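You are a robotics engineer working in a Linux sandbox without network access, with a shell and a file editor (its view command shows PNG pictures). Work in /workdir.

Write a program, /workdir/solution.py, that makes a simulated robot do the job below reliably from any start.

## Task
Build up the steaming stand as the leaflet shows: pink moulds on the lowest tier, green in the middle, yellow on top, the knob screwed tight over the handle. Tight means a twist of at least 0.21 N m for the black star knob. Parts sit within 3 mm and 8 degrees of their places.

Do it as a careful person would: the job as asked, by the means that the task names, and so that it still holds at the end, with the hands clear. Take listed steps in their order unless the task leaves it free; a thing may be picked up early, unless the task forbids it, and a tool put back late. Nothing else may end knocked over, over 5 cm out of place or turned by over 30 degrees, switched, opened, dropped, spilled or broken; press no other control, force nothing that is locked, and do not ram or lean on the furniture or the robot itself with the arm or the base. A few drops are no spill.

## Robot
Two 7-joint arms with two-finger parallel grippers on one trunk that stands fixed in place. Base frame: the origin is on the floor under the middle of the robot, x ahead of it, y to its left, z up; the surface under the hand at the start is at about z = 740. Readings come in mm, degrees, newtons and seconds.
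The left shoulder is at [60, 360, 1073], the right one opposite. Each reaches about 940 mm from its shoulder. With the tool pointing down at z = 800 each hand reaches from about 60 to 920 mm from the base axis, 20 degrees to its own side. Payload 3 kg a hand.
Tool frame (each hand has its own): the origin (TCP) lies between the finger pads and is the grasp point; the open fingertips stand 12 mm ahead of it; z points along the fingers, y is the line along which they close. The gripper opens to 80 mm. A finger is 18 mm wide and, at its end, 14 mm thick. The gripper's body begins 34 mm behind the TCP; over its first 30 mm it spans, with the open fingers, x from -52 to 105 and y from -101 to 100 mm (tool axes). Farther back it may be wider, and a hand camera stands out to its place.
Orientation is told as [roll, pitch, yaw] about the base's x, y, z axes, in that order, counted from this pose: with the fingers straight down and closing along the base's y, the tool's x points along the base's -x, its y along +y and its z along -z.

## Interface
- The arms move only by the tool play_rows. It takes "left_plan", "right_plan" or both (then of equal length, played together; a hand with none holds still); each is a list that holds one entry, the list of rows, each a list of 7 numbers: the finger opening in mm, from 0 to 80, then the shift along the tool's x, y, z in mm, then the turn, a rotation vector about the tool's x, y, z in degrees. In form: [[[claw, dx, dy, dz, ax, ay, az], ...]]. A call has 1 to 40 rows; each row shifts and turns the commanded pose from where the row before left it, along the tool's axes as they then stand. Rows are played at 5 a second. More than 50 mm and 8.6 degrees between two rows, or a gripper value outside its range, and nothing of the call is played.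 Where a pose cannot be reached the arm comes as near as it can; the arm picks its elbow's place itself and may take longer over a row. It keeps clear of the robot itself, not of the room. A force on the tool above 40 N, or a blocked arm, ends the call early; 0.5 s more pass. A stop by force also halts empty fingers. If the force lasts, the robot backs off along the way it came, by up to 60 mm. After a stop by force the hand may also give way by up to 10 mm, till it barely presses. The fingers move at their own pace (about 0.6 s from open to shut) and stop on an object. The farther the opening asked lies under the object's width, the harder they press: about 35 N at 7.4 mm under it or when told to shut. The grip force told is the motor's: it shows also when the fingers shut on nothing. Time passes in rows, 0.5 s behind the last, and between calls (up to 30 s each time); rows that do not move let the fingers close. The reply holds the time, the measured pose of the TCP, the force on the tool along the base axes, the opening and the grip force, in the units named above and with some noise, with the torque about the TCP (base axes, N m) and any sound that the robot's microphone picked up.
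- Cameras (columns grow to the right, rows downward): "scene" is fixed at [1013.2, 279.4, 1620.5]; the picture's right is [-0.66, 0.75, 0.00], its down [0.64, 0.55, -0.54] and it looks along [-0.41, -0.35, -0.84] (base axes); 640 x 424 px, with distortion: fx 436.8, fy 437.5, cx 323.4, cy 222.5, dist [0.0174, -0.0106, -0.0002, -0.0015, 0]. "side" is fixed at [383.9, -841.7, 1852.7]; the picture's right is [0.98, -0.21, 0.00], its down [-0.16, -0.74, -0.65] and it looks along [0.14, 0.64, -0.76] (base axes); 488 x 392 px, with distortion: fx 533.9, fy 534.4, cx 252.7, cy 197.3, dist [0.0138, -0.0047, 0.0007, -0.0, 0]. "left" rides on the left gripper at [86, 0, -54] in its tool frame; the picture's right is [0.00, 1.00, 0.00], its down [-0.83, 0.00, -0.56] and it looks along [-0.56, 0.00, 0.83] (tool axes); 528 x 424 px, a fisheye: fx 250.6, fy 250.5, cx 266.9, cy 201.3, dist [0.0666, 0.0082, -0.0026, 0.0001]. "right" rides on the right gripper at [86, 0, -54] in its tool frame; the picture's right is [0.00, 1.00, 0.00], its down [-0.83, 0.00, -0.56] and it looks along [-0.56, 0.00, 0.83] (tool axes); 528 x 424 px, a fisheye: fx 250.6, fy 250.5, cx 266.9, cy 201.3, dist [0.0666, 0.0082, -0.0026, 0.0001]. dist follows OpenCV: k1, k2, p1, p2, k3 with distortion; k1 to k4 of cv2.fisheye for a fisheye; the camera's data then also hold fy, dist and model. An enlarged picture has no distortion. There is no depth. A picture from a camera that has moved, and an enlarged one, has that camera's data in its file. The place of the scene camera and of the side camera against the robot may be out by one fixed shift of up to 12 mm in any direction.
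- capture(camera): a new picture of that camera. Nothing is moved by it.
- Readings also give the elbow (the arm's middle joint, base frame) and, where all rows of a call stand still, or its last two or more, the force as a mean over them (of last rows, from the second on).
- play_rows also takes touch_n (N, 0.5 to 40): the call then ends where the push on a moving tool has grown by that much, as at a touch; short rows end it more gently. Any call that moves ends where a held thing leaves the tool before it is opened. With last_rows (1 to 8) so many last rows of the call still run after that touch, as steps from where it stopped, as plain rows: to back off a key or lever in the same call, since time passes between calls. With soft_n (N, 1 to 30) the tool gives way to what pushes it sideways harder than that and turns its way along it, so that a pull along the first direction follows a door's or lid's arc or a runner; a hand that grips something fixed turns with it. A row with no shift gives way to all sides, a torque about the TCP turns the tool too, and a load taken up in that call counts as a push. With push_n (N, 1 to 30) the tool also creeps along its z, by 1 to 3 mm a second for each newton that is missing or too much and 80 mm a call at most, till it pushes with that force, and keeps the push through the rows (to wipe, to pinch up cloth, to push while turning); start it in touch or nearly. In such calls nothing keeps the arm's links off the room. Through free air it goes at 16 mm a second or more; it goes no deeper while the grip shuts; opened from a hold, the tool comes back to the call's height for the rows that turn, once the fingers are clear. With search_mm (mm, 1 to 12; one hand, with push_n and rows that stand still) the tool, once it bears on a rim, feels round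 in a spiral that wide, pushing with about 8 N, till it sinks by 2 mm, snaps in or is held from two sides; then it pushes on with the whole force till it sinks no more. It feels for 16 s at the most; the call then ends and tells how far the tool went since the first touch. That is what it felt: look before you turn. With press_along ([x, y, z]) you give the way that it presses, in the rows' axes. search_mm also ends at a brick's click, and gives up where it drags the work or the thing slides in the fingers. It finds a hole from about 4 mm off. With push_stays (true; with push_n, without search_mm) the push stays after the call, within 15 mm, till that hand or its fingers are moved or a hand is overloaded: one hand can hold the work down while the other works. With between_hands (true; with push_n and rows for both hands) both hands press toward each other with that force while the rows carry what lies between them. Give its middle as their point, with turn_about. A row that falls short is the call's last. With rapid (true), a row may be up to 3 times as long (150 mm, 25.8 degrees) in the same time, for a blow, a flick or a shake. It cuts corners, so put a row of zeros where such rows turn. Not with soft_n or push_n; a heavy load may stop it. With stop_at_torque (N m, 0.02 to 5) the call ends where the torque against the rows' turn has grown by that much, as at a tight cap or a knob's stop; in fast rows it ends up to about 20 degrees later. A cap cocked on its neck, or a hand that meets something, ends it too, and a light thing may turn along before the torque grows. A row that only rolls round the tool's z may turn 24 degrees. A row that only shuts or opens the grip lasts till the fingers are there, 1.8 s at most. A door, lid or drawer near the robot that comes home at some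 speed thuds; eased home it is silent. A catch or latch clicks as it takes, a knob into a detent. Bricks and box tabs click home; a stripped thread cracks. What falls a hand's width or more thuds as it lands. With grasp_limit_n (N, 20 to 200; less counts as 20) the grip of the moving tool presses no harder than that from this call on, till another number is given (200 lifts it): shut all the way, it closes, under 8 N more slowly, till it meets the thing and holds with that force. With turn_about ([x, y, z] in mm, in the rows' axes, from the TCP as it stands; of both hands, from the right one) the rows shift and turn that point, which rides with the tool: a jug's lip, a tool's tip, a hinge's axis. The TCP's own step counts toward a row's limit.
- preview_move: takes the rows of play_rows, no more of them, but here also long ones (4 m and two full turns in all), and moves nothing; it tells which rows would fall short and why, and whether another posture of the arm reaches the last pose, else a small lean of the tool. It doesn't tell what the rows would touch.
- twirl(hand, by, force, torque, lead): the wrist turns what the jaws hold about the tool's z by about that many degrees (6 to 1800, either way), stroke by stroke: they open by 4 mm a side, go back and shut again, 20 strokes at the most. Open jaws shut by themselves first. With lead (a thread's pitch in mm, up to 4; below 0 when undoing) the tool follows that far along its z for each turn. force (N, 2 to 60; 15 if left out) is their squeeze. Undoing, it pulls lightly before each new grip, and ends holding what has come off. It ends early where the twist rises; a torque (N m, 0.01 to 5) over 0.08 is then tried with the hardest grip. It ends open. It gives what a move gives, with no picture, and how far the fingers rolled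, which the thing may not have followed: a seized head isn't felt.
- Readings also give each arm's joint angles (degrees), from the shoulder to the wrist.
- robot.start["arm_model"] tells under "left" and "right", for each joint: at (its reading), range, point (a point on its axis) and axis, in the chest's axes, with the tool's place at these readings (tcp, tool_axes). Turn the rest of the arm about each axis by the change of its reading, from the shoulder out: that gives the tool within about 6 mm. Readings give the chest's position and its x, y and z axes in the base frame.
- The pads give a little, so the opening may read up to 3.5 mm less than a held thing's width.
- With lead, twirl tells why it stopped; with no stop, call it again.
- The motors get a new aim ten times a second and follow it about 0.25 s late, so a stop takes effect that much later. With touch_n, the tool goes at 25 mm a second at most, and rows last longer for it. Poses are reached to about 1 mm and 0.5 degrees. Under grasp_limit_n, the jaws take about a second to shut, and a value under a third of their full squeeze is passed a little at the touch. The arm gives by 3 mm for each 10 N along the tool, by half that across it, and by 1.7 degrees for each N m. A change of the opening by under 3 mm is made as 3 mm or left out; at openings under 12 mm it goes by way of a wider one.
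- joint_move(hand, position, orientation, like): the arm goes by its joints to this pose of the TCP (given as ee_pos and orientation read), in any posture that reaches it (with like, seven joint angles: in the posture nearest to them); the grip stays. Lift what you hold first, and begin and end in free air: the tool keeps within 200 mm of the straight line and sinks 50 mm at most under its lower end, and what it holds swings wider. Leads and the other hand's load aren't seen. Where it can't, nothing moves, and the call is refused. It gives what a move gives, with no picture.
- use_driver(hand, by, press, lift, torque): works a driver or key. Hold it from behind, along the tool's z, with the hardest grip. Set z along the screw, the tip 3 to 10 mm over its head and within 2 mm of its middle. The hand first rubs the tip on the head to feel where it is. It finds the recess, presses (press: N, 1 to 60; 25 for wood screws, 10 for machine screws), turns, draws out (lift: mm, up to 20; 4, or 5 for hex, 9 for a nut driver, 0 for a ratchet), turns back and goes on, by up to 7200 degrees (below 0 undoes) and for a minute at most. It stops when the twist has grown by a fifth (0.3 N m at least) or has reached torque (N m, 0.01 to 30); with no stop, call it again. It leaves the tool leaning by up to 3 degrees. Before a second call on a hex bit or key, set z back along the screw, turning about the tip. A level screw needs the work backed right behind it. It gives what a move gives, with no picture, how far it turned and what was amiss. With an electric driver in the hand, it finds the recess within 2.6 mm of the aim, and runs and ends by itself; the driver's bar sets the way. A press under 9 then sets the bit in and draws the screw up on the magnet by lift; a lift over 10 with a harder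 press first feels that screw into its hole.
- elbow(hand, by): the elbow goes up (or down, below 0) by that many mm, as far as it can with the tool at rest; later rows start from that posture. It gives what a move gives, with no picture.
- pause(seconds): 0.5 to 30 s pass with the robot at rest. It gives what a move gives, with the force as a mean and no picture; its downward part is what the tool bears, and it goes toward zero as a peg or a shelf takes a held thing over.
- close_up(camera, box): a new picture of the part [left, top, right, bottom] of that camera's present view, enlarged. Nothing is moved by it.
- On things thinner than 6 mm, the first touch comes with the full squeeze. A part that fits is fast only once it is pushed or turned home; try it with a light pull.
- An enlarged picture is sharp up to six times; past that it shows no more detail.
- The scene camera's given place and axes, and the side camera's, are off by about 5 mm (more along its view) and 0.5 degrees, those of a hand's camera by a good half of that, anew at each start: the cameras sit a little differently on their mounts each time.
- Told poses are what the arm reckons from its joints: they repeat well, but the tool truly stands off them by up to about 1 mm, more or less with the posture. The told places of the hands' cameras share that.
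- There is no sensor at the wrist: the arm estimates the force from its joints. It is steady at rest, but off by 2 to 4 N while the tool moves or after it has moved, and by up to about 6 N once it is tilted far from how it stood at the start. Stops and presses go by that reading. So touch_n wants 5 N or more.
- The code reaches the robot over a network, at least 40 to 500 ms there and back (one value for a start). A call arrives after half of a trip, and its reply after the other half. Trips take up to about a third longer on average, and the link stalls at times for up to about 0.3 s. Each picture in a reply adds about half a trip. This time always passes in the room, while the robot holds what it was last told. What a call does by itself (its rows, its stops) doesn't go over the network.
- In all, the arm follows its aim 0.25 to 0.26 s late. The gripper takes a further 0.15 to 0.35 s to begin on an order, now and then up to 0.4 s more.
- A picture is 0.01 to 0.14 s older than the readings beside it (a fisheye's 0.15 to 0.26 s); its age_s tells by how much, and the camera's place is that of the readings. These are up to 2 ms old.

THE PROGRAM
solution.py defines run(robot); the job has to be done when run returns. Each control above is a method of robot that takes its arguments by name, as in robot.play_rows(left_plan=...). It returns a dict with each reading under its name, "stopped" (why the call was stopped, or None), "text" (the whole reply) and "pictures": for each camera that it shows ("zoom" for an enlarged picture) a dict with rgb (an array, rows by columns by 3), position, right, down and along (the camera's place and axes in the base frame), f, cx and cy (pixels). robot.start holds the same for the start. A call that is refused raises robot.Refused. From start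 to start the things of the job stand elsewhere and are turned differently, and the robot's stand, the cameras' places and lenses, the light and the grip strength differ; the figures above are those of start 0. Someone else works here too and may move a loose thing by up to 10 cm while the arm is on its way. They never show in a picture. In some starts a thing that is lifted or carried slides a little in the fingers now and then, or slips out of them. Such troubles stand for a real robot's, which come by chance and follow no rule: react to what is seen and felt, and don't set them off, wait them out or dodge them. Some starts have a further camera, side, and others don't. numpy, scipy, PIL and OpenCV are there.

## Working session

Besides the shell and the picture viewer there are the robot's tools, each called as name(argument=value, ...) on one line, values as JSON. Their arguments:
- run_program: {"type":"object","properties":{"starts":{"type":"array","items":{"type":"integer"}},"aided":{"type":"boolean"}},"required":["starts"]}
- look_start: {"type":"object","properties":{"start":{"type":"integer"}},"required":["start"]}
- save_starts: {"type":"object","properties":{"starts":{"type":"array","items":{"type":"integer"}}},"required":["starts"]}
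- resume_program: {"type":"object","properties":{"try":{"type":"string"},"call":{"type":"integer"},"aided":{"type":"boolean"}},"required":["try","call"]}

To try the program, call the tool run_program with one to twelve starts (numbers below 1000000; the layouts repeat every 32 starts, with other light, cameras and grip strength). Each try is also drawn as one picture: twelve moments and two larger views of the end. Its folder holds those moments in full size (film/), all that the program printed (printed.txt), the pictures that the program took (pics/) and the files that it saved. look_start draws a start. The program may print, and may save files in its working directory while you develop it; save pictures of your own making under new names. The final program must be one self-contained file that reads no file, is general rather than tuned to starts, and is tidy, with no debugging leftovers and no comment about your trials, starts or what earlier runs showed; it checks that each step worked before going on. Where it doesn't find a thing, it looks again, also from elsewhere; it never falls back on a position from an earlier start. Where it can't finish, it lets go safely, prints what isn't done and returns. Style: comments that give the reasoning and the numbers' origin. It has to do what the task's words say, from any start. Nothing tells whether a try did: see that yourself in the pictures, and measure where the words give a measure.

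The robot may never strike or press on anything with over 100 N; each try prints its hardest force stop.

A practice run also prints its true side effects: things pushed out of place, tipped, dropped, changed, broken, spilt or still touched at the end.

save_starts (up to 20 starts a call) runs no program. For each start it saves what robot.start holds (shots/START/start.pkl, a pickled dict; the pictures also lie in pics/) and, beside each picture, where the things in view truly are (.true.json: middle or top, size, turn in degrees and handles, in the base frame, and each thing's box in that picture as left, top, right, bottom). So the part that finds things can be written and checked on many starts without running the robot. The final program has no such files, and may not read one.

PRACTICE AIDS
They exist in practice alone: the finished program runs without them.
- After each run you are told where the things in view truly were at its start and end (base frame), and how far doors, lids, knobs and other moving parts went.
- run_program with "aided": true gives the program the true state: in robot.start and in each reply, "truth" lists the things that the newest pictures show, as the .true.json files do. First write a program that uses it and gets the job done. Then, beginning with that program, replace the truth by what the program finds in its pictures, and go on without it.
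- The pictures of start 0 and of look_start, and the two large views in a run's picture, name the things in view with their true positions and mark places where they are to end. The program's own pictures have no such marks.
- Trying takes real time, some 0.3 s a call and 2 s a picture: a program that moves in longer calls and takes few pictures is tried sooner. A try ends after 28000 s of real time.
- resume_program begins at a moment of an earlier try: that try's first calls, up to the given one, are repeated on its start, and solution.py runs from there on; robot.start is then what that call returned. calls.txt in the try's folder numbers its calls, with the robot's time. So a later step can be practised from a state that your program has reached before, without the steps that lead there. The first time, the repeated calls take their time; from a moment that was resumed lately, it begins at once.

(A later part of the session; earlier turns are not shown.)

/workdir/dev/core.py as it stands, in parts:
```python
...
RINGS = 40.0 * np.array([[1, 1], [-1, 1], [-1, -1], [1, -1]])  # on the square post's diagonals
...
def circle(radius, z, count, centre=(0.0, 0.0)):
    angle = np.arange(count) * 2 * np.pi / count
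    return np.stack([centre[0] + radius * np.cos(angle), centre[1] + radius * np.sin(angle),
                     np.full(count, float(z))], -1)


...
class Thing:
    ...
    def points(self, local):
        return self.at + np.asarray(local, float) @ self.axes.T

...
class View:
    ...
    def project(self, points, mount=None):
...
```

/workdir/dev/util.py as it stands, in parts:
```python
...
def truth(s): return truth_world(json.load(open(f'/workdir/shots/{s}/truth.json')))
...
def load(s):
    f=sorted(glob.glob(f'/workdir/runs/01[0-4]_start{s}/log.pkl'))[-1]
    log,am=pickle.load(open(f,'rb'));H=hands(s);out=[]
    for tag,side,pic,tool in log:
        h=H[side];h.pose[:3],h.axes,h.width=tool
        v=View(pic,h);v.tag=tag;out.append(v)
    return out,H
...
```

View /workdir/view/a.png

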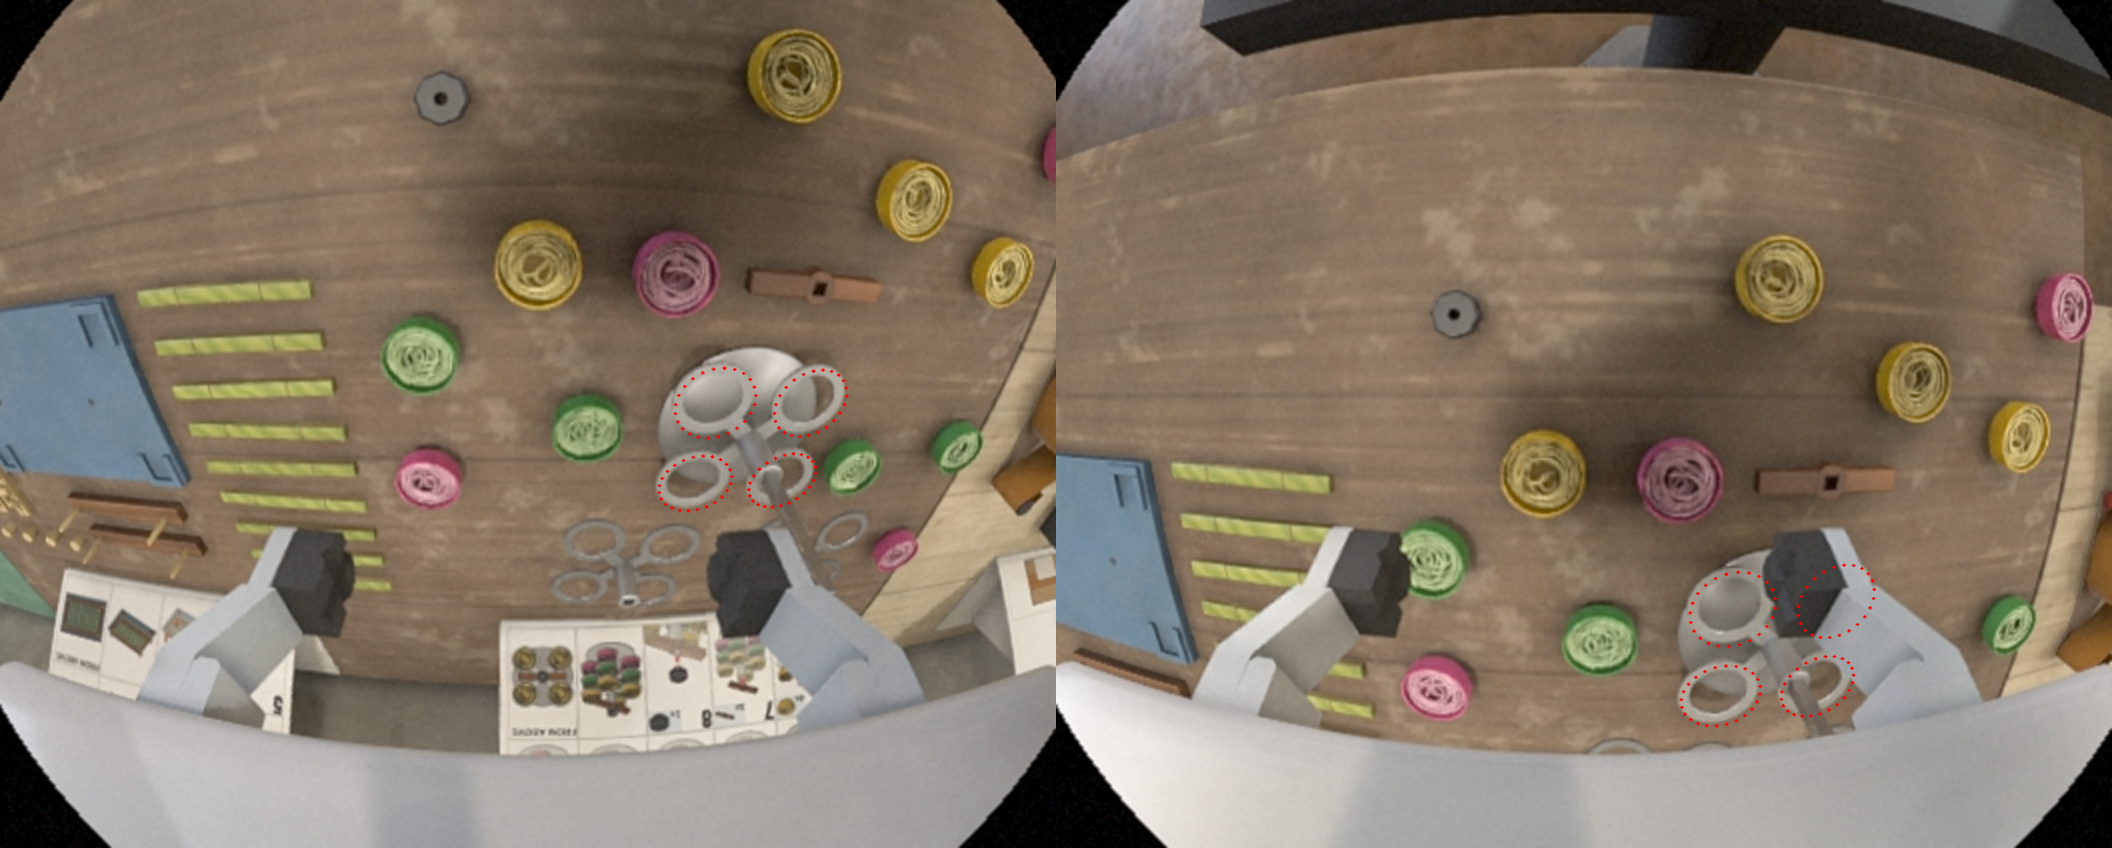

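run_program(starts=[2,3,4,5,7,10,14,16,18,20,23,25], aided=true)

```text
start 2: the program ran to its end; ended at 50 s after 31 calls; force stops 0; side effects: none; picture: runs/011_start2/film.png
truly, at the start (base frame, mm): steaming stand base middle [657.0, 35.0, 837.0], turned 178.0 degrees; pink nest mould middle [428.0, 59.0, 753.0], turned 153.0 degrees; pink nest mould middle [367.0, -106.0, 753.0], turned 64.0 degrees; pink nest mould middle [873.0, 226.0, 753.0], turned -83.0 degrees; pink nest mould middle [392.0, -247.0, 753.0], turned 16.0 degrees; steaming tier middle [851.0, 100.0, 763.0], turned -90.0 degrees; green nest mould middle [645.0, 185.0, 753.0], turned -83.0 degrees; green nest mould middle [487.0, -197.0, 753.0], turned 2.0 degrees; green nest mould middle [833.0, -302.0, 753.0], turned -77.0 degrees; green nest mould middle [452.0, 177.0, 753.0], turned 68.0 degrees; steaming tier middle [822.0, -157.0, 763.0], turned -91.0 degrees; yellow nest mould middle [535.0, 130.0, 753.0], turned -75.0 degrees; yellow nest mould middle [658.0, -171.0, 753.0], turned 101.0 degrees; yellow nest mould middle [562.0, -251.0, 753.0], turned 96.0 degrees; yellow nest mould middle [819.0, -28.0, 753.0], turned -156.0 degrees; wooden lifting handle middle [562.0, -110.0, 747.0], turned -87.0 degrees
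truly, at the end (base frame, mm): steaming stand base middle [657.0, 35.0, 837.0], turned 178.0 degrees; pink nest mould middle [428.0, 59.0, 753.0], turned 153.0 degrees; pink nest mould middle [367.0, -106.0, 753.0], turned 64.0 degrees; pink nest mould middle [873.0, 226.0, 753.0], turned -83.0 degrees; pink nest mould middle [392.0, -247.0, 753.0], turned 16.0 degrees; steaming tier middle [851.0, 100.0, 763.0], turned -90.0 degrees; green nest mould middle [645.0, 185.0, 753.0], turned -83.0 degrees; green nest mould middle [487.0, -197.0, 753.0], turned 2.0 degrees; green nest mould middle [833.0, -302.0, 753.0], turned -77.0 degrees; green nest mould middle [452.0, 177.0, 753.0], turned 68.0 degrees; steaming tier middle [822.0, -157.0, 763.0], turned -91.0 degrees; yellow nest mould middle [535.0, 130.0, 753.0], turned -75.0 degrees; yellow nest mould middle [658.0, -171.0, 753.0], turned 101.0 degrees; yellow nest mould middle [562.0, -251.0, 753.0], turned 96.0 degrees; yellow nest mould middle [819.0, -28.0, 753.0], turned -156.0 degrees; wooden lifting handle middle [562.0, -110.0, 747.0], turned -87.0 degrees
right [ -5.9 -35.7 -17.1 154.4 -11.4  60.7 -14.3]
left [-11.8 -35.4 -11.  154.6  -7.6  60.4 -16.9]

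start 3: the program ran to its end; ended at 65 s after 31 calls; force stops 0; side effects: none; picture: runs/011_start3/film.png
truly, at the start (base frame, mm): steaming stand base middle [679.0, -15.0, 837.0], turned -101.0 degrees; pink nest mould middle [456.0, 54.0, 753.0], turned -71.0 degrees; pink nest mould middle [694.0, -309.0, 753.0], turned -19.0 degrees; pink nest mould middle [734.0, 212.0, 753.0], turned 0.0 degrees; pink nest mould middle [674.0, -156.0, 753.0], turned -126.0 degrees; steaming tier middle [851.0, 100.0, 763.0], turned -90.0 degrees; green nest mould middle [442.0, 195.0, 753.0], turned 145.0 degrees; green nest mould middle [562.0, -275.0, 753.0], turned -92.0 degrees; green nest mould middle [811.0, -21.0, 753.0], turned -94.0 degrees; green nest mould middle [703.0, 131.0, 753.0], turned -98.0 degrees; steaming tier middle [851.0, -160.0, 763.0], turned -90.0 degrees; yellow nest mould middle [550.0, 210.0, 753.0], turned -5.0 degrees; yellow nest mould middle [399.0, -252.0, 753.0], turned -86.0 degrees; yellow nest mould middle [773.0, -304.0, 753.0], turned 92.0 degrees; yellow nest mould middle [583.0, 125.0, 753.0], turned 104.0 degrees; wooden lifting handle middle [498.0, -73.0, 747.0], turned -88.0 degrees
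truly, at the end (base frame, mm): steaming stand base middle [679.0, -15.0, 837.0], turned -101.0 degrees; pink nest mould middle [456.0, 54.0, 753.0], turned -71.0 degrees; pink nest mould middle [694.0, -309.0, 753.0], turned -19.0 degrees; pink nest mould middle [734.0, 212.0, 753.0], turned 0.0 degrees; pink nest mould middle [674.0, -156.0, 753.0], turned -126.0 degrees; steaming tier middle [851.0, 100.0, 763.0], turned -90.0 degrees; green nest mould middle [442.0, 195.0, 753.0], turned 145.0 degrees; green nest mould middle [562.0, -275.0, 753.0], turned -92.0 degrees; green nest mould middle [811.0, -21.0, 753.0], turned -94.0 degrees; green nest mould middle [703.0, 131.0, 753.0], turned -98.0 degrees; steaming tier middle [851.0, -160.0, 763.0], turned -90.0 degrees; yellow nest mould middle [550.0, 210.0, 753.0], turned -5.0 degrees; yellow nest mould middle [399.0, -252.0, 753.0], turned -86.0 degrees; yellow nest mould middle [773.0, -304.0, 753.0], turned 92.0 degrees; yellow nest mould middle [583.0, 125.0, 753.0], turned 104.0 degrees; wooden lifting handle middle [498.0, -73.0, 747.0], turned -88.0 degrees
right [ -9.3 -35.8 -13.4 154.5  -9.   60.9 -15.8]
left [ -9.4 -36.1 -13.7 155.2  -9.2  60.2 -15.7]

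start 4: the program ran to its end; ended at 51 s after 31 calls; force stops 0; side effects: none; picture: runs/011_start4/film.png
truly, at the start (base frame, mm): steaming stand base middle [706.0, -80.0, 837.0], turned -90.0 degrees; pink nest mould middle [540.0, 56.0, 753.0], turned -47.0 degrees; pink nest mould middle [654.0, -336.0, 753.0], turned 122.0 degrees; pink nest mould middle [689.0, 168.0, 753.0], turned 175.0 degrees; pink nest mould middle [476.0, -147.0, 753.0], turned 173.0 degrees; steaming tier middle [832.0, 97.0, 763.0], turned -84.0 degrees; green nest mould middle [447.0, 53.0, 753.0], turned 96.0 degrees; green nest mould middle [821.0, -353.0, 753.0], turned 6.0 degrees; green nest mould middle [467.0, -249.0, 753.0], turned 25.0 degrees; green nest mould middle [648.0, 54.0, 753.0], turned 146.0 degrees; steaming tier middle [892.0, -195.0, 763.0], turned -86.0 degrees; yellow nest mould middle [592.0, 144.0, 753.0], turned -76.0 degrees; yellow nest mould middle [623.0, -208.0, 753.0], turned -110.0 degrees; yellow nest mould middle [747.0, -215.0, 753.0], turned 53.0 degrees; yellow nest mould middle [495.0, -38.0, 753.0], turned -166.0 degrees; wooden lifting handle middle [851.0, -52.0, 747.0], turned -6.0 degrees
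truly, at the end (base frame, mm): steaming stand base middle [706.0, -80.0, 837.0], turned -90.0 degrees; pink nest mould middle [540.0, 56.0, 753.0], turned -47.0 degrees; pink nest mould middle [654.0, -336.0, 753.0], turned 122.0 degrees; pink nest mould middle [689.0, 168.0, 753.0], turned 175.0 degrees; pink nest mould middle [476.0, -147.0, 753.0], turned 173.0 degrees; steaming tier middle [832.0, 97.0, 763.0], turned -84.0 degrees; green nest mould middle [447.0, 53.0, 753.0], turned 96.0 degrees; green nest mould middle [821.0, -353.0, 753.0], turned 6.0 degrees; green nest mould middle [467.0, -249.0, 753.0], turned 25.0 degrees; green nest mould middle [648.0, 54.0, 753.0], turned 146.0 degrees; steaming tier middle [892.0, -195.0, 763.0], turned -86.0 degrees; yellow nest mould middle [592.0, 144.0, 753.0], turned -76.0 degrees; yellow nest mould middle [623.0, -208.0, 753.0], turned -110.0 degrees; yellow nest mould middle [747.0, -215.0, 753.0], turned 53.0 degrees; yellow nest mould middle [495.0, -38.0, 753.0], turned -166.0 degrees; wooden lifting handle middle [851.0, -52.0, 747.0], turned -6.0 degrees
right [ -6.2 -36.  -16.9 154.7 -11.   60.4 -14.7]
left [ -5.6 -35.6 -17.3 154.4 -11.5  60.5 -13.9]

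start 5: the program ran to its end; ended at 54 s after 31 calls; force stops 0; side effects: none; picture: runs/011_start5/film.png
truly, at the start (base frame, mm): steaming stand base middle [699.0, 31.0, 837.0], turned -79.0 degrees; pink nest mould middle [611.0, 165.0, 753.0], turned -90.0 degrees; pink nest mould middle [801.0, -243.0, 753.0], turned -30.0 degrees; pink nest mould middle [781.0, 255.0, 753.0], turned 44.0 degrees; pink nest mould middle [481.0, -22.0, 753.0], turned 25.0 degrees; steaming tier middle [901.0, 150.0, 763.0], turned -90.0 degrees; green nest mould middle [679.0, 256.0, 753.0], turned -68.0 degrees; green nest mould middle [549.0, -228.0, 753.0], turned 89.0 degrees; green nest mould middle [781.0, -125.0, 753.0], turned 44.0 degrees; green nest mould middle [781.0, 165.0, 753.0], turned 111.0 degrees; steaming tier middle [901.0, -110.0, 763.0], turned -90.0 degrees; yellow nest mould middle [452.0, 212.0, 753.0], turned 29.0 degrees; yellow nest mould middle [682.0, -120.0, 753.0], turned -9.0 degrees; yellow nest mould middle [931.0, -250.0, 753.0], turned -61.0 degrees; yellow nest mould middle [696.0, 165.0, 753.0], turned 111.0 degrees; wooden lifting handle middle [514.0, 59.0, 747.0], turned -172.0 degrees
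truly, at the end (base frame, mm): steaming stand base middle [699.0, 31.0, 837.0], turned -79.0 degrees; pink nest mould middle [611.0, 165.0, 753.0], turned -90.0 degrees; pink nest mould middle [801.0, -243.0, 753.0], turned -30.0 degrees; pink nest mould middle [781.0, 255.0, 753.0], turned 44.0 degrees; pink nest mould middle [481.0, -22.0, 753.0], turned 25.0 degrees; steaming tier middle [901.0, 150.0, 763.0], turned -90.0 degrees; green nest mould middle [679.0, 256.0, 753.0], turned -68.0 degrees; green nest mould middle [549.0, -228.0, 753.0], turned 89.0 degrees; green nest mould middle [781.0, -125.0, 753.0], turned 44.0 degrees; green nest mould middle [781.0, 165.0, 753.0], turned 111.0 degrees; steaming tier middle [901.0, -110.0, 763.0], turned -90.0 degrees; yellow nest mould middle [452.0, 212.0, 753.0], turned 29.0 degrees; yellow nest mould middle [682.0, -120.0, 753.0], turned -9.0 degrees; yellow nest mould middle [931.0, -250.0, 753.0], turned -61.0 degrees; yellow nest mould middle [696.0, 165.0, 753.0], turned 111.0 degrees; wooden lifting handle middle [514.0, 59.0, 747.0], turned -172.0 degrees
right [ -5.6 -36.9 -17.3 155.3 -11.9  60.6 -13.5]
left [-12.3 -35.8 -10.9 155.2  -7.2  60.3 -17.6]

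start 7: the program ran to its end; ended at 62 s after 31 calls; force stops 0; side effects: none; picture: runs/011_start7/film.png
truly, at the start (base frame, mm): steaming stand base middle [653.0, 63.0, 837.0], turned -93.0 degrees; pink nest mould middle [357.0, 131.0, 753.0], turned -180.0 degrees; pink nest mould middle [460.0, -163.0, 753.0], turned -99.0 degrees; pink nest mould middle [851.0, 357.0, 753.0], turned 42.0 degrees; pink nest mould middle [543.0, -78.0, 753.0], turned 124.0 degrees; steaming tier middle [827.0, 213.0, 763.0], turned -88.0 degrees; green nest mould middle [549.0, 223.0, 753.0], turned -35.0 degrees; green nest mould middle [625.0, -177.0, 753.0], turned -34.0 degrees; green nest mould middle [731.0, -75.0, 753.0], turned 44.0 degrees; green nest mould middle [878.0, 62.0, 753.0], turned 83.0 degrees; steaming tier middle [851.0, -60.0, 763.0], turned -90.0 degrees; yellow nest mould middle [673.0, 248.0, 753.0], turned 85.0 degrees; yellow nest mould middle [631.0, -82.0, 753.0], turned -7.0 degrees; yellow nest mould middle [752.0, -189.0, 753.0], turned -83.0 degrees; yellow nest mould middle [443.0, 178.0, 753.0], turned -179.0 degrees; wooden lifting handle middle [515.0, 82.0, 747.0], turned -92.0 degrees
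truly, at the end (base frame, mm): steaming stand base middle [653.0, 63.0, 837.0], turned -93.0 degrees; pink nest mould middle [357.0, 131.0, 753.0], turned -180.0 degrees; pink nest mould middle [460.0, -163.0, 753.0], turned -99.0 degrees; pink nest mould middle [851.0, 357.0, 753.0], turned 42.0 degrees; pink nest mould middle [543.0, -78.0, 753.0], turned 124.0 degrees; steaming tier middle [827.0, 213.0, 763.0], turned -88.0 degrees; green nest mould middle [549.0, 223.0, 753.0], turned -35.0 degrees; green nest mould middle [625.0, -177.0, 753.0], turned -34.0 degrees; green nest mould middle [731.0, -75.0, 753.0], turned 44.0 degrees; green nest mould middle [878.0, 62.0, 753.0], turned 83.0 degrees; steaming tier middle [851.0, -60.0, 763.0], turned -90.0 degrees; yellow nest mould middle [673.0, 248.0, 753.0], turned 85.0 degrees; yellow nest mould middle [631.0, -82.0, 753.0], turned -7.0 degrees; yellow nest mould middle [752.0, -189.0, 753.0], turned -83.0 degrees; yellow nest mould middle [443.0, 178.0, 753.0], turned -179.0 degrees; wooden lifting handle middle [515.0, 82.0, 747.0], turned -92.0 degrees
right [ -2.9 -37.1 -19.7 154.8 -13.6  60.9 -12.1]
left [-13.3 -35.   -9.9 154.7  -6.4  60.  -18.3]

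start 10: the program ran to its end; ended at 54 s after 31 calls; force stops 0; side effects: none; picture: runs/011_start10/film.png
truly, at the start (base frame, mm): steaming stand base middle [673.0, -66.0, 837.0], turned -92.0 degrees; pink nest mould middle [403.0, 105.0, 753.0], turned -129.0 degrees; pink nest mould middle [822.0, -89.0, 753.0], turned 103.0 degrees; pink nest mould middle [728.0, 78.0, 753.0], turned 128.0 degrees; pink nest mould middle [486.0, -128.0, 753.0], turned 50.0 degrees; steaming tier middle [855.0, 34.0, 763.0], turned -91.0 degrees; green nest mould middle [594.0, 80.0, 753.0], turned -110.0 degrees; green nest mould middle [506.0, -311.0, 753.0], turned 95.0 degrees; green nest mould middle [623.0, -209.0, 753.0], turned -127.0 degrees; green nest mould middle [898.0, 201.0, 753.0], turned 1.0 degrees; steaming tier middle [855.0, -213.0, 763.0], turned -93.0 degrees; yellow nest mould middle [530.0, 169.0, 753.0], turned 130.0 degrees; yellow nest mould middle [364.0, -103.0, 753.0], turned -25.0 degrees; yellow nest mould middle [734.0, -316.0, 753.0], turned 89.0 degrees; yellow nest mould middle [494.0, 58.0, 753.0], turned 82.0 degrees; wooden lifting handle middle [503.0, -45.0, 747.0], turned 9.0 degrees
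truly, at the end (base frame, mm): steaming stand base middle [673.0, -66.0, 837.0], turned -92.0 degrees; pink nest mould middle [403.0, 105.0, 753.0], turned -129.0 degrees; pink nest mould middle [822.0, -89.0, 753.0], turned 103.0 degrees; pink nest mould middle [728.0, 78.0, 753.0], turned 128.0 degrees; pink nest mould middle [486.0, -128.0, 753.0], turned 50.0 degrees; steaming tier middle [855.0, 34.0, 763.0], turned -91.0 degrees; green nest mould middle [594.0, 80.0, 753.0], turned -110.0 degrees; green nest mould middle [506.0, -311.0, 753.0], turned 95.0 degrees; green nest mould middle [623.0, -209.0, 753.0], turned -127.0 degrees; green nest mould middle [898.0, 201.0, 753.0], turned 1.0 degrees; steaming tier middle [855.0, -213.0, 763.0], turned -93.0 degrees; yellow nest mould middle [530.0, 169.0, 753.0], turned 130.0 degrees; yellow nest mould middle [364.0, -103.0, 753.0], turned -25.0 degrees; yellow nest mould middle [734.0, -316.0, 753.0], turned 89.0 degrees; yellow nest mould middle [494.0, 58.0, 753.0], turned 82.0 degrees; wooden lifting handle middle [503.0, -45.0, 747.0], turned 9.0 degrees
right [-10.  -35.9 -13.  155.   -8.7  60.4 -16.1]
left [ -6.2 -35.9 -16.8 154.8 -11.   60.4 -14.3]

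start 14: the program ran to its end; ended at 50 s after 31 calls; force stops 0; side effects: none; picture: runs/011_start14/film.png
truly, at the start (base frame, mm): steaming stand base middle [633.0, 27.0, 837.0], turned -90.0 degrees; pink nest mould middle [509.0, 80.0, 753.0], turned -105.0 degrees; pink nest mould middle [648.0, -247.0, 753.0], turned 150.0 degrees; pink nest mould middle [762.0, 271.0, 753.0], turned 160.0 degrees; pink nest mould middle [755.0, -249.0, 753.0], turned -28.0 degrees; steaming tier middle [851.0, 150.0, 763.0], turned -90.0 degrees; green nest mould middle [651.0, 255.0, 753.0], turned 44.0 degrees; green nest mould middle [470.0, -217.0, 753.0], turned -78.0 degrees; green nest mould middle [900.0, -258.0, 753.0], turned 170.0 degrees; green nest mould middle [731.0, 165.0, 753.0], turned 111.0 degrees; steaming tier middle [796.0, -113.0, 763.0], turned -87.0 degrees; yellow nest mould middle [501.0, 255.0, 753.0], turned -65.0 degrees; yellow nest mould middle [661.0, -131.0, 753.0], turned 26.0 degrees; yellow nest mould middle [559.0, -162.0, 753.0], turned 123.0 degrees; yellow nest mould middle [619.0, 154.0, 753.0], turned 131.0 degrees; wooden lifting handle middle [404.0, 104.0, 747.0], turned 39.0 degrees
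truly, at the end (base frame, mm): steaming stand base middle [633.0, 27.0, 837.0], turned -90.0 degrees; pink nest mould middle [509.0, 80.0, 753.0], turned -105.0 degrees; pink nest mould middle [648.0, -247.0, 753.0], turned 150.0 degrees; pink nest mould middle [762.0, 271.0, 753.0], turned 160.0 degrees; pink nest mould middle [755.0, -249.0, 753.0], turned -28.0 degrees; steaming tier middle [851.0, 150.0, 763.0], turned -90.0 degrees; green nest mould middle [651.0, 255.0, 753.0], turned 44.0 degrees; green nest mould middle [470.0, -217.0, 753.0], turned -78.0 degrees; green nest mould middle [900.0, -258.0, 753.0], turned 170.0 degrees; green nest mould middle [731.0, 165.0, 753.0], turned 111.0 degrees; steaming tier middle [796.0, -113.0, 763.0], turned -87.0 degrees; yellow nest mould middle [501.0, 255.0, 753.0], turned -65.0 degrees; yellow nest mould middle [661.0, -131.0, 753.0], turned 26.0 degrees; yellow nest mould middle [559.0, -162.0, 753.0], turned 123.0 degrees; yellow nest mould middle [619.0, 154.0, 753.0], turned 131.0 degrees; wooden lifting handle middle [404.0, 104.0, 747.0], turned 39.0 degrees
right [ -6.3 -36.3 -16.8 155.1 -11.2  60.4 -14.2]
left [-12.9 -35.6 -10.4 155.1  -6.9  60.3 -17.7]

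start 16: the program ran to its end; ended at 56 s after 31 calls; force stops 0; side effects: none; picture: runs/011_start16/film.png
truly, at the start (base frame, mm): steaming stand base middle [689.0, -219.0, 837.0], turned -96.0 degrees; pink nest mould middle [564.0, 26.0, 753.0], turned -85.0 degrees; pink nest mould middle [642.0, -404.0, 753.0], turned 50.0 degrees; pink nest mould middle [658.0, 7.0, 753.0], turned -79.0 degrees; pink nest mould middle [531.0, -281.0, 753.0], turned 125.0 degrees; steaming tier middle [849.0, -13.0, 763.0], turned -84.0 degrees; green nest mould middle [765.0, 112.0, 753.0], turned -171.0 degrees; green nest mould middle [445.0, -352.0, 753.0], turned 99.0 degrees; green nest mould middle [907.0, -404.0, 753.0], turned -49.0 degrees; green nest mould middle [678.0, -83.0, 753.0], turned -165.0 degrees; steaming tier middle [851.0, -260.0, 763.0], turned -90.0 degrees; yellow nest mould middle [480.0, 60.0, 753.0], turned -180.0 degrees; yellow nest mould middle [542.0, -157.0, 753.0], turned 85.0 degrees; yellow nest mould middle [797.0, -385.0, 753.0], turned 104.0 degrees; yellow nest mould middle [610.0, 118.0, 753.0], turned -95.0 degrees; wooden lifting handle middle [462.0, -75.0, 747.0], turned -21.0 degrees
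truly, at the end (base frame, mm): steaming stand base middle [689.0, -219.0, 837.0], turned -96.0 degrees; pink nest mould middle [564.0, 26.0, 753.0], turned -85.0 degrees; pink nest mould middle [642.0, -404.0, 753.0], turned 50.0 degrees; pink nest mould middle [658.0, 7.0, 753.0], turned -79.0 degrees; pink nest mould middle [531.0, -281.0, 753.0], turned 125.0 degrees; steaming tier middle [849.0, -13.0, 763.0], turned -84.0 degrees; green nest mould middle [765.0, 112.0, 753.0], turned -171.0 degrees; green nest mould middle [445.0, -352.0, 753.0], turned 99.0 degrees; green nest mould middle [907.0, -404.0, 753.0], turned -49.0 degrees; green nest mould middle [678.0, -83.0, 753.0], turned -165.0 degrees; steaming tier middle [851.0, -260.0, 763.0], turned -90.0 degrees; yellow nest mould middle [480.0, 60.0, 753.0], turned -180.0 degrees; yellow nest mould middle [542.0, -157.0, 753.0], turned 85.0 degrees; yellow nest mould middle [797.0, -385.0, 753.0], turned 104.0 degrees; yellow nest mould middle [610.0, 118.0, 753.0], turned -95.0 degrees; wooden lifting handle middle [462.0, -75.0, 747.0], turned -21.0 degrees
right [-15.2 -35.   -7.9 154.5  -5.5  60.5 -18.7]
left [-10.2 -35.1 -12.8 154.5  -8.6  60.5 -16.7]

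start 18: the program ran to its end; ended at 60 s after 31 calls; force stops 0; side effects: none; picture: runs/011_start18/film.png
truly, at the start (base frame, mm): steaming stand base middle [650.0, -53.0, 837.0], turned -91.0 degrees; pink nest mould middle [622.0, 74.0, 753.0], turned -118.0 degrees; pink nest mould middle [407.0, -200.0, 753.0], turned -8.0 degrees; pink nest mould middle [858.0, 226.0, 753.0], turned 45.0 degrees; pink nest mould middle [594.0, -177.0, 753.0], turned -17.0 degrees; steaming tier middle [858.0, 89.0, 763.0], turned -92.0 degrees; green nest mould middle [641.0, 182.0, 753.0], turned 100.0 degrees; green nest mould middle [493.0, -273.0, 753.0], turned -57.0 degrees; green nest mould middle [787.0, -37.0, 753.0], turned -67.0 degrees; green nest mould middle [727.0, 122.0, 753.0], turned -52.0 degrees; steaming tier middle [838.0, -164.0, 763.0], turned -90.0 degrees; yellow nest mould middle [564.0, 183.0, 753.0], turned -91.0 degrees; yellow nest mould middle [680.0, -287.0, 753.0], turned -147.0 degrees; yellow nest mould middle [871.0, -298.0, 753.0], turned 78.0 degrees; yellow nest mould middle [452.0, 193.0, 753.0], turned -21.0 degrees; wooden lifting handle middle [420.0, 19.0, 747.0], turned -16.0 degrees
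truly, at the end (base frame, mm): steaming stand base middle [650.0, -53.0, 837.0], turned -91.0 degrees; pink nest mould middle [622.0, 74.0, 753.0], turned -118.0 degrees; pink nest mould middle [407.0, -200.0, 753.0], turned -8.0 degrees; pink nest mould middle [858.0, 226.0, 753.0], turned 45.0 degrees; pink nest mould middle [594.0, -177.0, 753.0], turned -17.0 degrees; steaming tier middle [858.0, 89.0, 763.0], turned -92.0 degrees; green nest mould middle [641.0, 182.0, 753.0], turned 100.0 degrees; green nest mould middle [493.0, -273.0, 753.0], turned -57.0 degrees; green nest mould middle [787.0, -37.0, 753.0], turned -67.0 degrees; green nest mould middle [727.0, 122.0, 753.0], turned -52.0 degrees; steaming tier middle [838.0, -164.0, 763.0], turned -90.0 degrees; yellow nest mould middle [564.0, 183.0, 753.0], turned -91.0 degrees; yellow nest mould middle [680.0, -287.0, 753.0], turned -147.0 degrees; yellow nest mould middle [871.0, -298.0, 753.0], turned 78.0 degrees; yellow nest mould middle [452.0, 193.0, 753.0], turned -21.0 degrees; wooden lifting handle middle [420.0, 19.0, 747.0], turned -16.0 degrees
right [-11.4 -35.5 -11.6 154.8  -7.8  60.4 -17.1]
left [ -9.6 -35.7 -13.4 154.7  -8.9  60.3 -16.1]

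start 20: the program ran to its end; ended at 54 s after 31 calls; force stops 0; side effects: none; picture: runs/011_start20/film.png
truly, at the start (base frame, mm): steaming stand base middle [656.0, -19.0, 837.0], turned -100.0 degrees; pink nest mould middle [670.0, 201.0, 753.0], turned -107.0 degrees; pink nest mould middle [580.0, -302.0, 753.0], turned 89.0 degrees; pink nest mould middle [767.0, 220.0, 753.0], turned -13.0 degrees; pink nest mould middle [559.0, -152.0, 753.0], turned 83.0 degrees; steaming tier middle [850.0, 84.0, 763.0], turned -87.0 degrees; green nest mould middle [880.0, 208.0, 753.0], turned 91.0 degrees; green nest mould middle [450.0, -239.0, 753.0], turned 174.0 degrees; green nest mould middle [748.0, -301.0, 753.0], turned 27.0 degrees; green nest mould middle [667.0, 118.0, 753.0], turned 92.0 degrees; steaming tier middle [851.0, -160.0, 763.0], turned -90.0 degrees; yellow nest mould middle [426.0, 0.0, 753.0], turned -29.0 degrees; yellow nest mould middle [671.0, -209.0, 753.0], turned -65.0 degrees; yellow nest mould middle [804.0, -46.0, 753.0], turned -96.0 degrees; yellow nest mould middle [519.0, 130.0, 753.0], turned 76.0 degrees; wooden lifting handle middle [602.0, 193.0, 747.0], turned -86.0 degrees
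truly, at the end (base frame, mm): steaming stand base middle [656.0, -19.0, 837.0], turned -100.0 degrees; pink nest mould middle [670.0, 201.0, 753.0], turned -107.0 degrees; pink nest mould middle [580.0, -302.0, 753.0], turned 89.0 degrees; pink nest mould middle [767.0, 220.0, 753.0], turned -13.0 degrees; pink nest mould middle [559.0, -152.0, 753.0], turned 83.0 degrees; steaming tier middle [850.0, 84.0, 763.0], turned -87.0 degrees; green nest mould middle [880.0, 208.0, 753.0], turned 91.0 degrees; green nest mould middle [450.0, -239.0, 753.0], turned 174.0 degrees; green nest mould middle [748.0, -301.0, 753.0], turned 27.0 degrees; green nest mould middle [667.0, 118.0, 753.0], turned 92.0 degrees; steaming tier middle [851.0, -160.0, 763.0], turned -90.0 degrees; yellow nest mould middle [426.0, 0.0, 753.0], turned -29.0 degrees; yellow nest mould middle [671.0, -209.0, 753.0], turned -65.0 degrees; yellow nest mould middle [804.0, -46.0, 753.0], turned -96.0 degrees; yellow nest mould middle [519.0, 130.0, 753.0], turned 76.0 degrees; wooden lifting handle middle [602.0, 193.0, 747.0], turned -86.0 degrees
right [ -7.2 -36.  -15.6 154.7 -10.6  60.5 -14.7]
left [-12.7 -35.1 -10.6 154.9  -6.9  59.8 -18.3]

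start 23: the program ran to its end; ended at 54 s after 31 calls; force stops 0; side effects: none; picture: runs/011_start23/film.png
truly, at the start (base frame, mm): steaming stand base middle [611.0, -147.0, 837.0], turned -90.0 degrees; pink nest mould middle [561.0, 15.0, 753.0], turned -90.0 degrees; pink nest mould middle [700.0, -294.0, 753.0], turned -10.0 degrees; pink nest mould middle [451.0, 91.0, 753.0], turned -107.0 degrees; pink nest mould middle [508.0, -401.0, 753.0], turned -177.0 degrees; steaming tier middle [791.0, -84.0, 763.0], turned -80.0 degrees; green nest mould middle [703.0, 99.0, 753.0], turned -74.0 degrees; green nest mould middle [416.0, -314.0, 753.0], turned -7.0 degrees; green nest mould middle [616.0, -328.0, 753.0], turned 175.0 degrees; green nest mould middle [802.0, 52.0, 753.0], turned -114.0 degrees; steaming tier middle [824.0, -258.0, 763.0], turned -88.0 degrees; yellow nest mould middle [579.0, 98.0, 753.0], turned -98.0 degrees; yellow nest mould middle [453.0, -123.0, 753.0], turned 74.0 degrees; yellow nest mould middle [860.0, -403.0, 753.0], turned 19.0 degrees; yellow nest mould middle [632.0, -3.0, 753.0], turned 87.0 degrees; wooden lifting handle middle [438.0, -50.0, 747.0], turned -12.0 degrees
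truly, at the end (base frame, mm): steaming stand base middle [611.0, -147.0, 837.0], turned -90.0 degrees; pink nest mould middle [561.0, 15.0, 753.0], turned -90.0 degrees; pink nest mould middle [700.0, -294.0, 753.0], turned -10.0 degrees; pink nest mould middle [451.0, 91.0, 753.0], turned -107.0 degrees; pink nest mould middle [508.0, -401.0, 753.0], turned -177.0 degrees; steaming tier middle [791.0, -84.0, 763.0], turned -80.0 degrees; green nest mould middle [703.0, 99.0, 753.0], turned -74.0 degrees; green nest mould middle [416.0, -314.0, 753.0], turned -7.0 degrees; green nest mould middle [616.0, -328.0, 753.0], turned 175.0 degrees; green nest mould middle [802.0, 52.0, 753.0], turned -114.0 degrees; steaming tier middle [824.0, -258.0, 763.0], turned -88.0 degrees; yellow nest mould middle [579.0, 98.0, 753.0], turned -98.0 degrees; yellow nest mould middle [453.0, -123.0, 753.0], turned 74.0 degrees; yellow nest mould middle [860.0, -403.0, 753.0], turned 19.0 degrees; yellow nest mould middle [632.0, -3.0, 753.0], turned 87.0 degrees; wooden lifting handle middle [438.0, -50.0, 747.0], turned -12.0 degrees
right [-17.3 -34.8  -5.9 154.9  -4.   60.  -20.2]
left [ -7.3 -36.  -15.6 154.8 -10.4  60.5 -14.9]

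start 25: the program ran to its end; ended at 52 s after 31 calls; force stops 0; side effects: none; picture: runs/011_start25/film.png
truly, at the start (base frame, mm): steaming stand base middle [701.0, 21.0, 837.0], turned -95.0 degrees; pink nest mould middle [504.0, 16.0, 753.0], turned -134.0 degrees; pink nest mould middle [641.0, -221.0, 753.0], turned -2.0 degrees; pink nest mould middle [687.0, 170.0, 753.0], turned 49.0 degrees; pink nest mould middle [457.0, -86.0, 753.0], turned -104.0 degrees; steaming tier middle [901.0, 150.0, 763.0], turned -90.0 degrees; green nest mould middle [650.0, 261.0, 753.0], turned -104.0 degrees; green nest mould middle [465.0, -203.0, 753.0], turned -156.0 degrees; green nest mould middle [781.0, -125.0, 753.0], turned 44.0 degrees; green nest mould middle [777.0, 158.0, 753.0], turned 112.0 degrees; steaming tier middle [901.0, -110.0, 763.0], turned -90.0 degrees; yellow nest mould middle [427.0, 112.0, 753.0], turned 178.0 degrees; yellow nest mould middle [695.0, -118.0, 753.0], turned 2.0 degrees; yellow nest mould middle [753.0, -257.0, 753.0], turned 24.0 degrees; yellow nest mould middle [877.0, 305.0, 753.0], turned -75.0 degrees; wooden lifting handle middle [593.0, 80.0, 747.0], turned -93.0 degrees
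truly, at the end (base frame, mm): steaming stand base middle [701.0, 21.0, 837.0], turned -95.0 degrees; pink nest mould middle [504.0, 16.0, 753.0], turned -134.0 degrees; pink nest mould middle [641.0, -221.0, 753.0], turned -2.0 degrees; pink nest mould middle [687.0, 170.0, 753.0], turned 49.0 degrees; pink nest mould middle [457.0, -86.0, 753.0], turned -104.0 degrees; steaming tier middle [901.0, 150.0, 763.0], turned -90.0 degrees; green nest mould middle [650.0, 261.0, 753.0], turned -104.0 degrees; green nest mould middle [465.0, -203.0, 753.0], turned -156.0 degrees; green nest mould middle [781.0, -125.0, 753.0], turned 44.0 degrees; green nest mould middle [777.0, 158.0, 753.0], turned 112.0 degrees; steaming tier middle [901.0, -110.0, 763.0], turned -90.0 degrees; yellow nest mould middle [427.0, 112.0, 753.0], turned 178.0 degrees; yellow nest mould middle [695.0, -118.0, 753.0], turned 2.0 degrees; yellow nest mould middle [753.0, -257.0, 753.0], turned 24.0 degrees; yellow nest mould middle [877.0, 305.0, 753.0], turned -75.0 degrees; wooden lifting handle middle [593.0, 80.0, 747.0], turned -93.0 degrees
right [ -2.5 -37.  -19.9 154.6 -14.   61.4 -11.7]
left [ -9.7 -35.7 -13.3 154.9  -9.   60.4 -15.9]
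```

```bash
cd /workdir; cat > dev/t_col.py <<'E'
from util import *
S=[0,1,2,3,4,5,7,10,14,16,18,20,23,25]
img=np.full((800,1000,3),255,np.uint8)
def ch(rgb):
    l=np.log(rgb.astype(np.float32)+6);return np.stack([l[...,0]-l[...,1],(l[...,0]+l[...,1])/2-l[...,2]],-1),l.mean(-1)
cols=dict(pink=(255,0,160),green=(0,160,0),yellow=(220,180,0),tier=(0,0,255),handle=(140,50,0),table=(120,120,120))
rng=np.random.default_rng(0)
for s in S:
    V,H=load(s);W=truth(s)
    for v in V:
        if v.tag=='cal': continue
        c,l=ch(cv2.GaussianBlur(v.rgb,(0,0),0.8))
        def samp(P):
            q=v.project(P);ok=(q[:,0]>20)&(q[:,0]<500)&(q[:,1]>10)&(q[:,1]<255);q=q[ok].round().astype(int);return c[q[:,1],q[:,0]]
        P=np.c_[rng.uniform(350,950,3000),rng.uniform(-330,220,3000),np.full(3000,740)]
        tb=samp(P);ref=np.median(tb,0)
        if v.tag=='start': print(s,v.hand.side,ref)
        sets=[('table',P[:60])]
        for t in W:
            if t.kind=='mould': sets.append((t.colour,t.points(np.c_[rng.uniform(-16,16,(6,2)),np.full(6,24)])))
            if t.kind=='tier': sets.append(('tier',t.points(np.vstack([circle(27,3,4,c_) for c_ in RINGS]))))
            if t.kind=='handle': sets.append(('handle',t.points([[x,0,14] for x in (-45,-35,-25,25,35,45)])))
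        for n,P in sets:
            for a,b in samp(P)-ref: cv2.circle(img,(int(400+a*500),int(500-b*350)),1,cols[n],-1)
for k in np.arange(-0.8,1.3,0.2):
    cv2.line(img,(int(400+k*500),0),(int(400+k*500),800),(200,200,200),1);cv2.putText(img,f'{k:.1f}',(int(400+k*500),790),0,0.4,(0,0,0))
    cv2.line(img,(0,int(500-k*350)),(1000,int(500-k*350)),(200,200,200),1);cv2.putText(img,f'{k:.1f}',(0,int(500-k*350)),0,0.4,(0,0,0))
Image.fromarray(img).save('view/a.png')
E
python3 dev/t_col.py | awk '{printf "%s | ", $0}'
```

```text
0 right [0.21 0.37] | 0 left [0.2  0.38] | 1 right [0.21 0.38] | 1 left [0.17 0.33] | 2 right [0.24 0.43] | 2 left [0.2 0.4] | 3 right [0.25 0.38] | 3 left [0.23 0.36] | 4 right [0.2  0.37] | 4 left [0.21 0.37] | 5 right [0.21 0.35] | 5 left [0.23 0.38] | 7 right [0.27 0.44] | 7 left [0.21 0.36] | 10 right [0.24 0.39] | 10 left [0.26 0.43] | 14 right [0.21 0.32] | 14 left [0.24 0.34] | 16 right [0.2  0.34] | 16 left [0.23 0.39] | 18 right [0.25 0.44] | 18 left [0.24 0.34] | 20 right [0.23 0.39] | 20 left [0.18 0.31] | 23 right [0.27 0.45] | 23 left [0.25 0.41] | 25 right [0.22 0.38] | 25 left [0.24 0.39] | 
```

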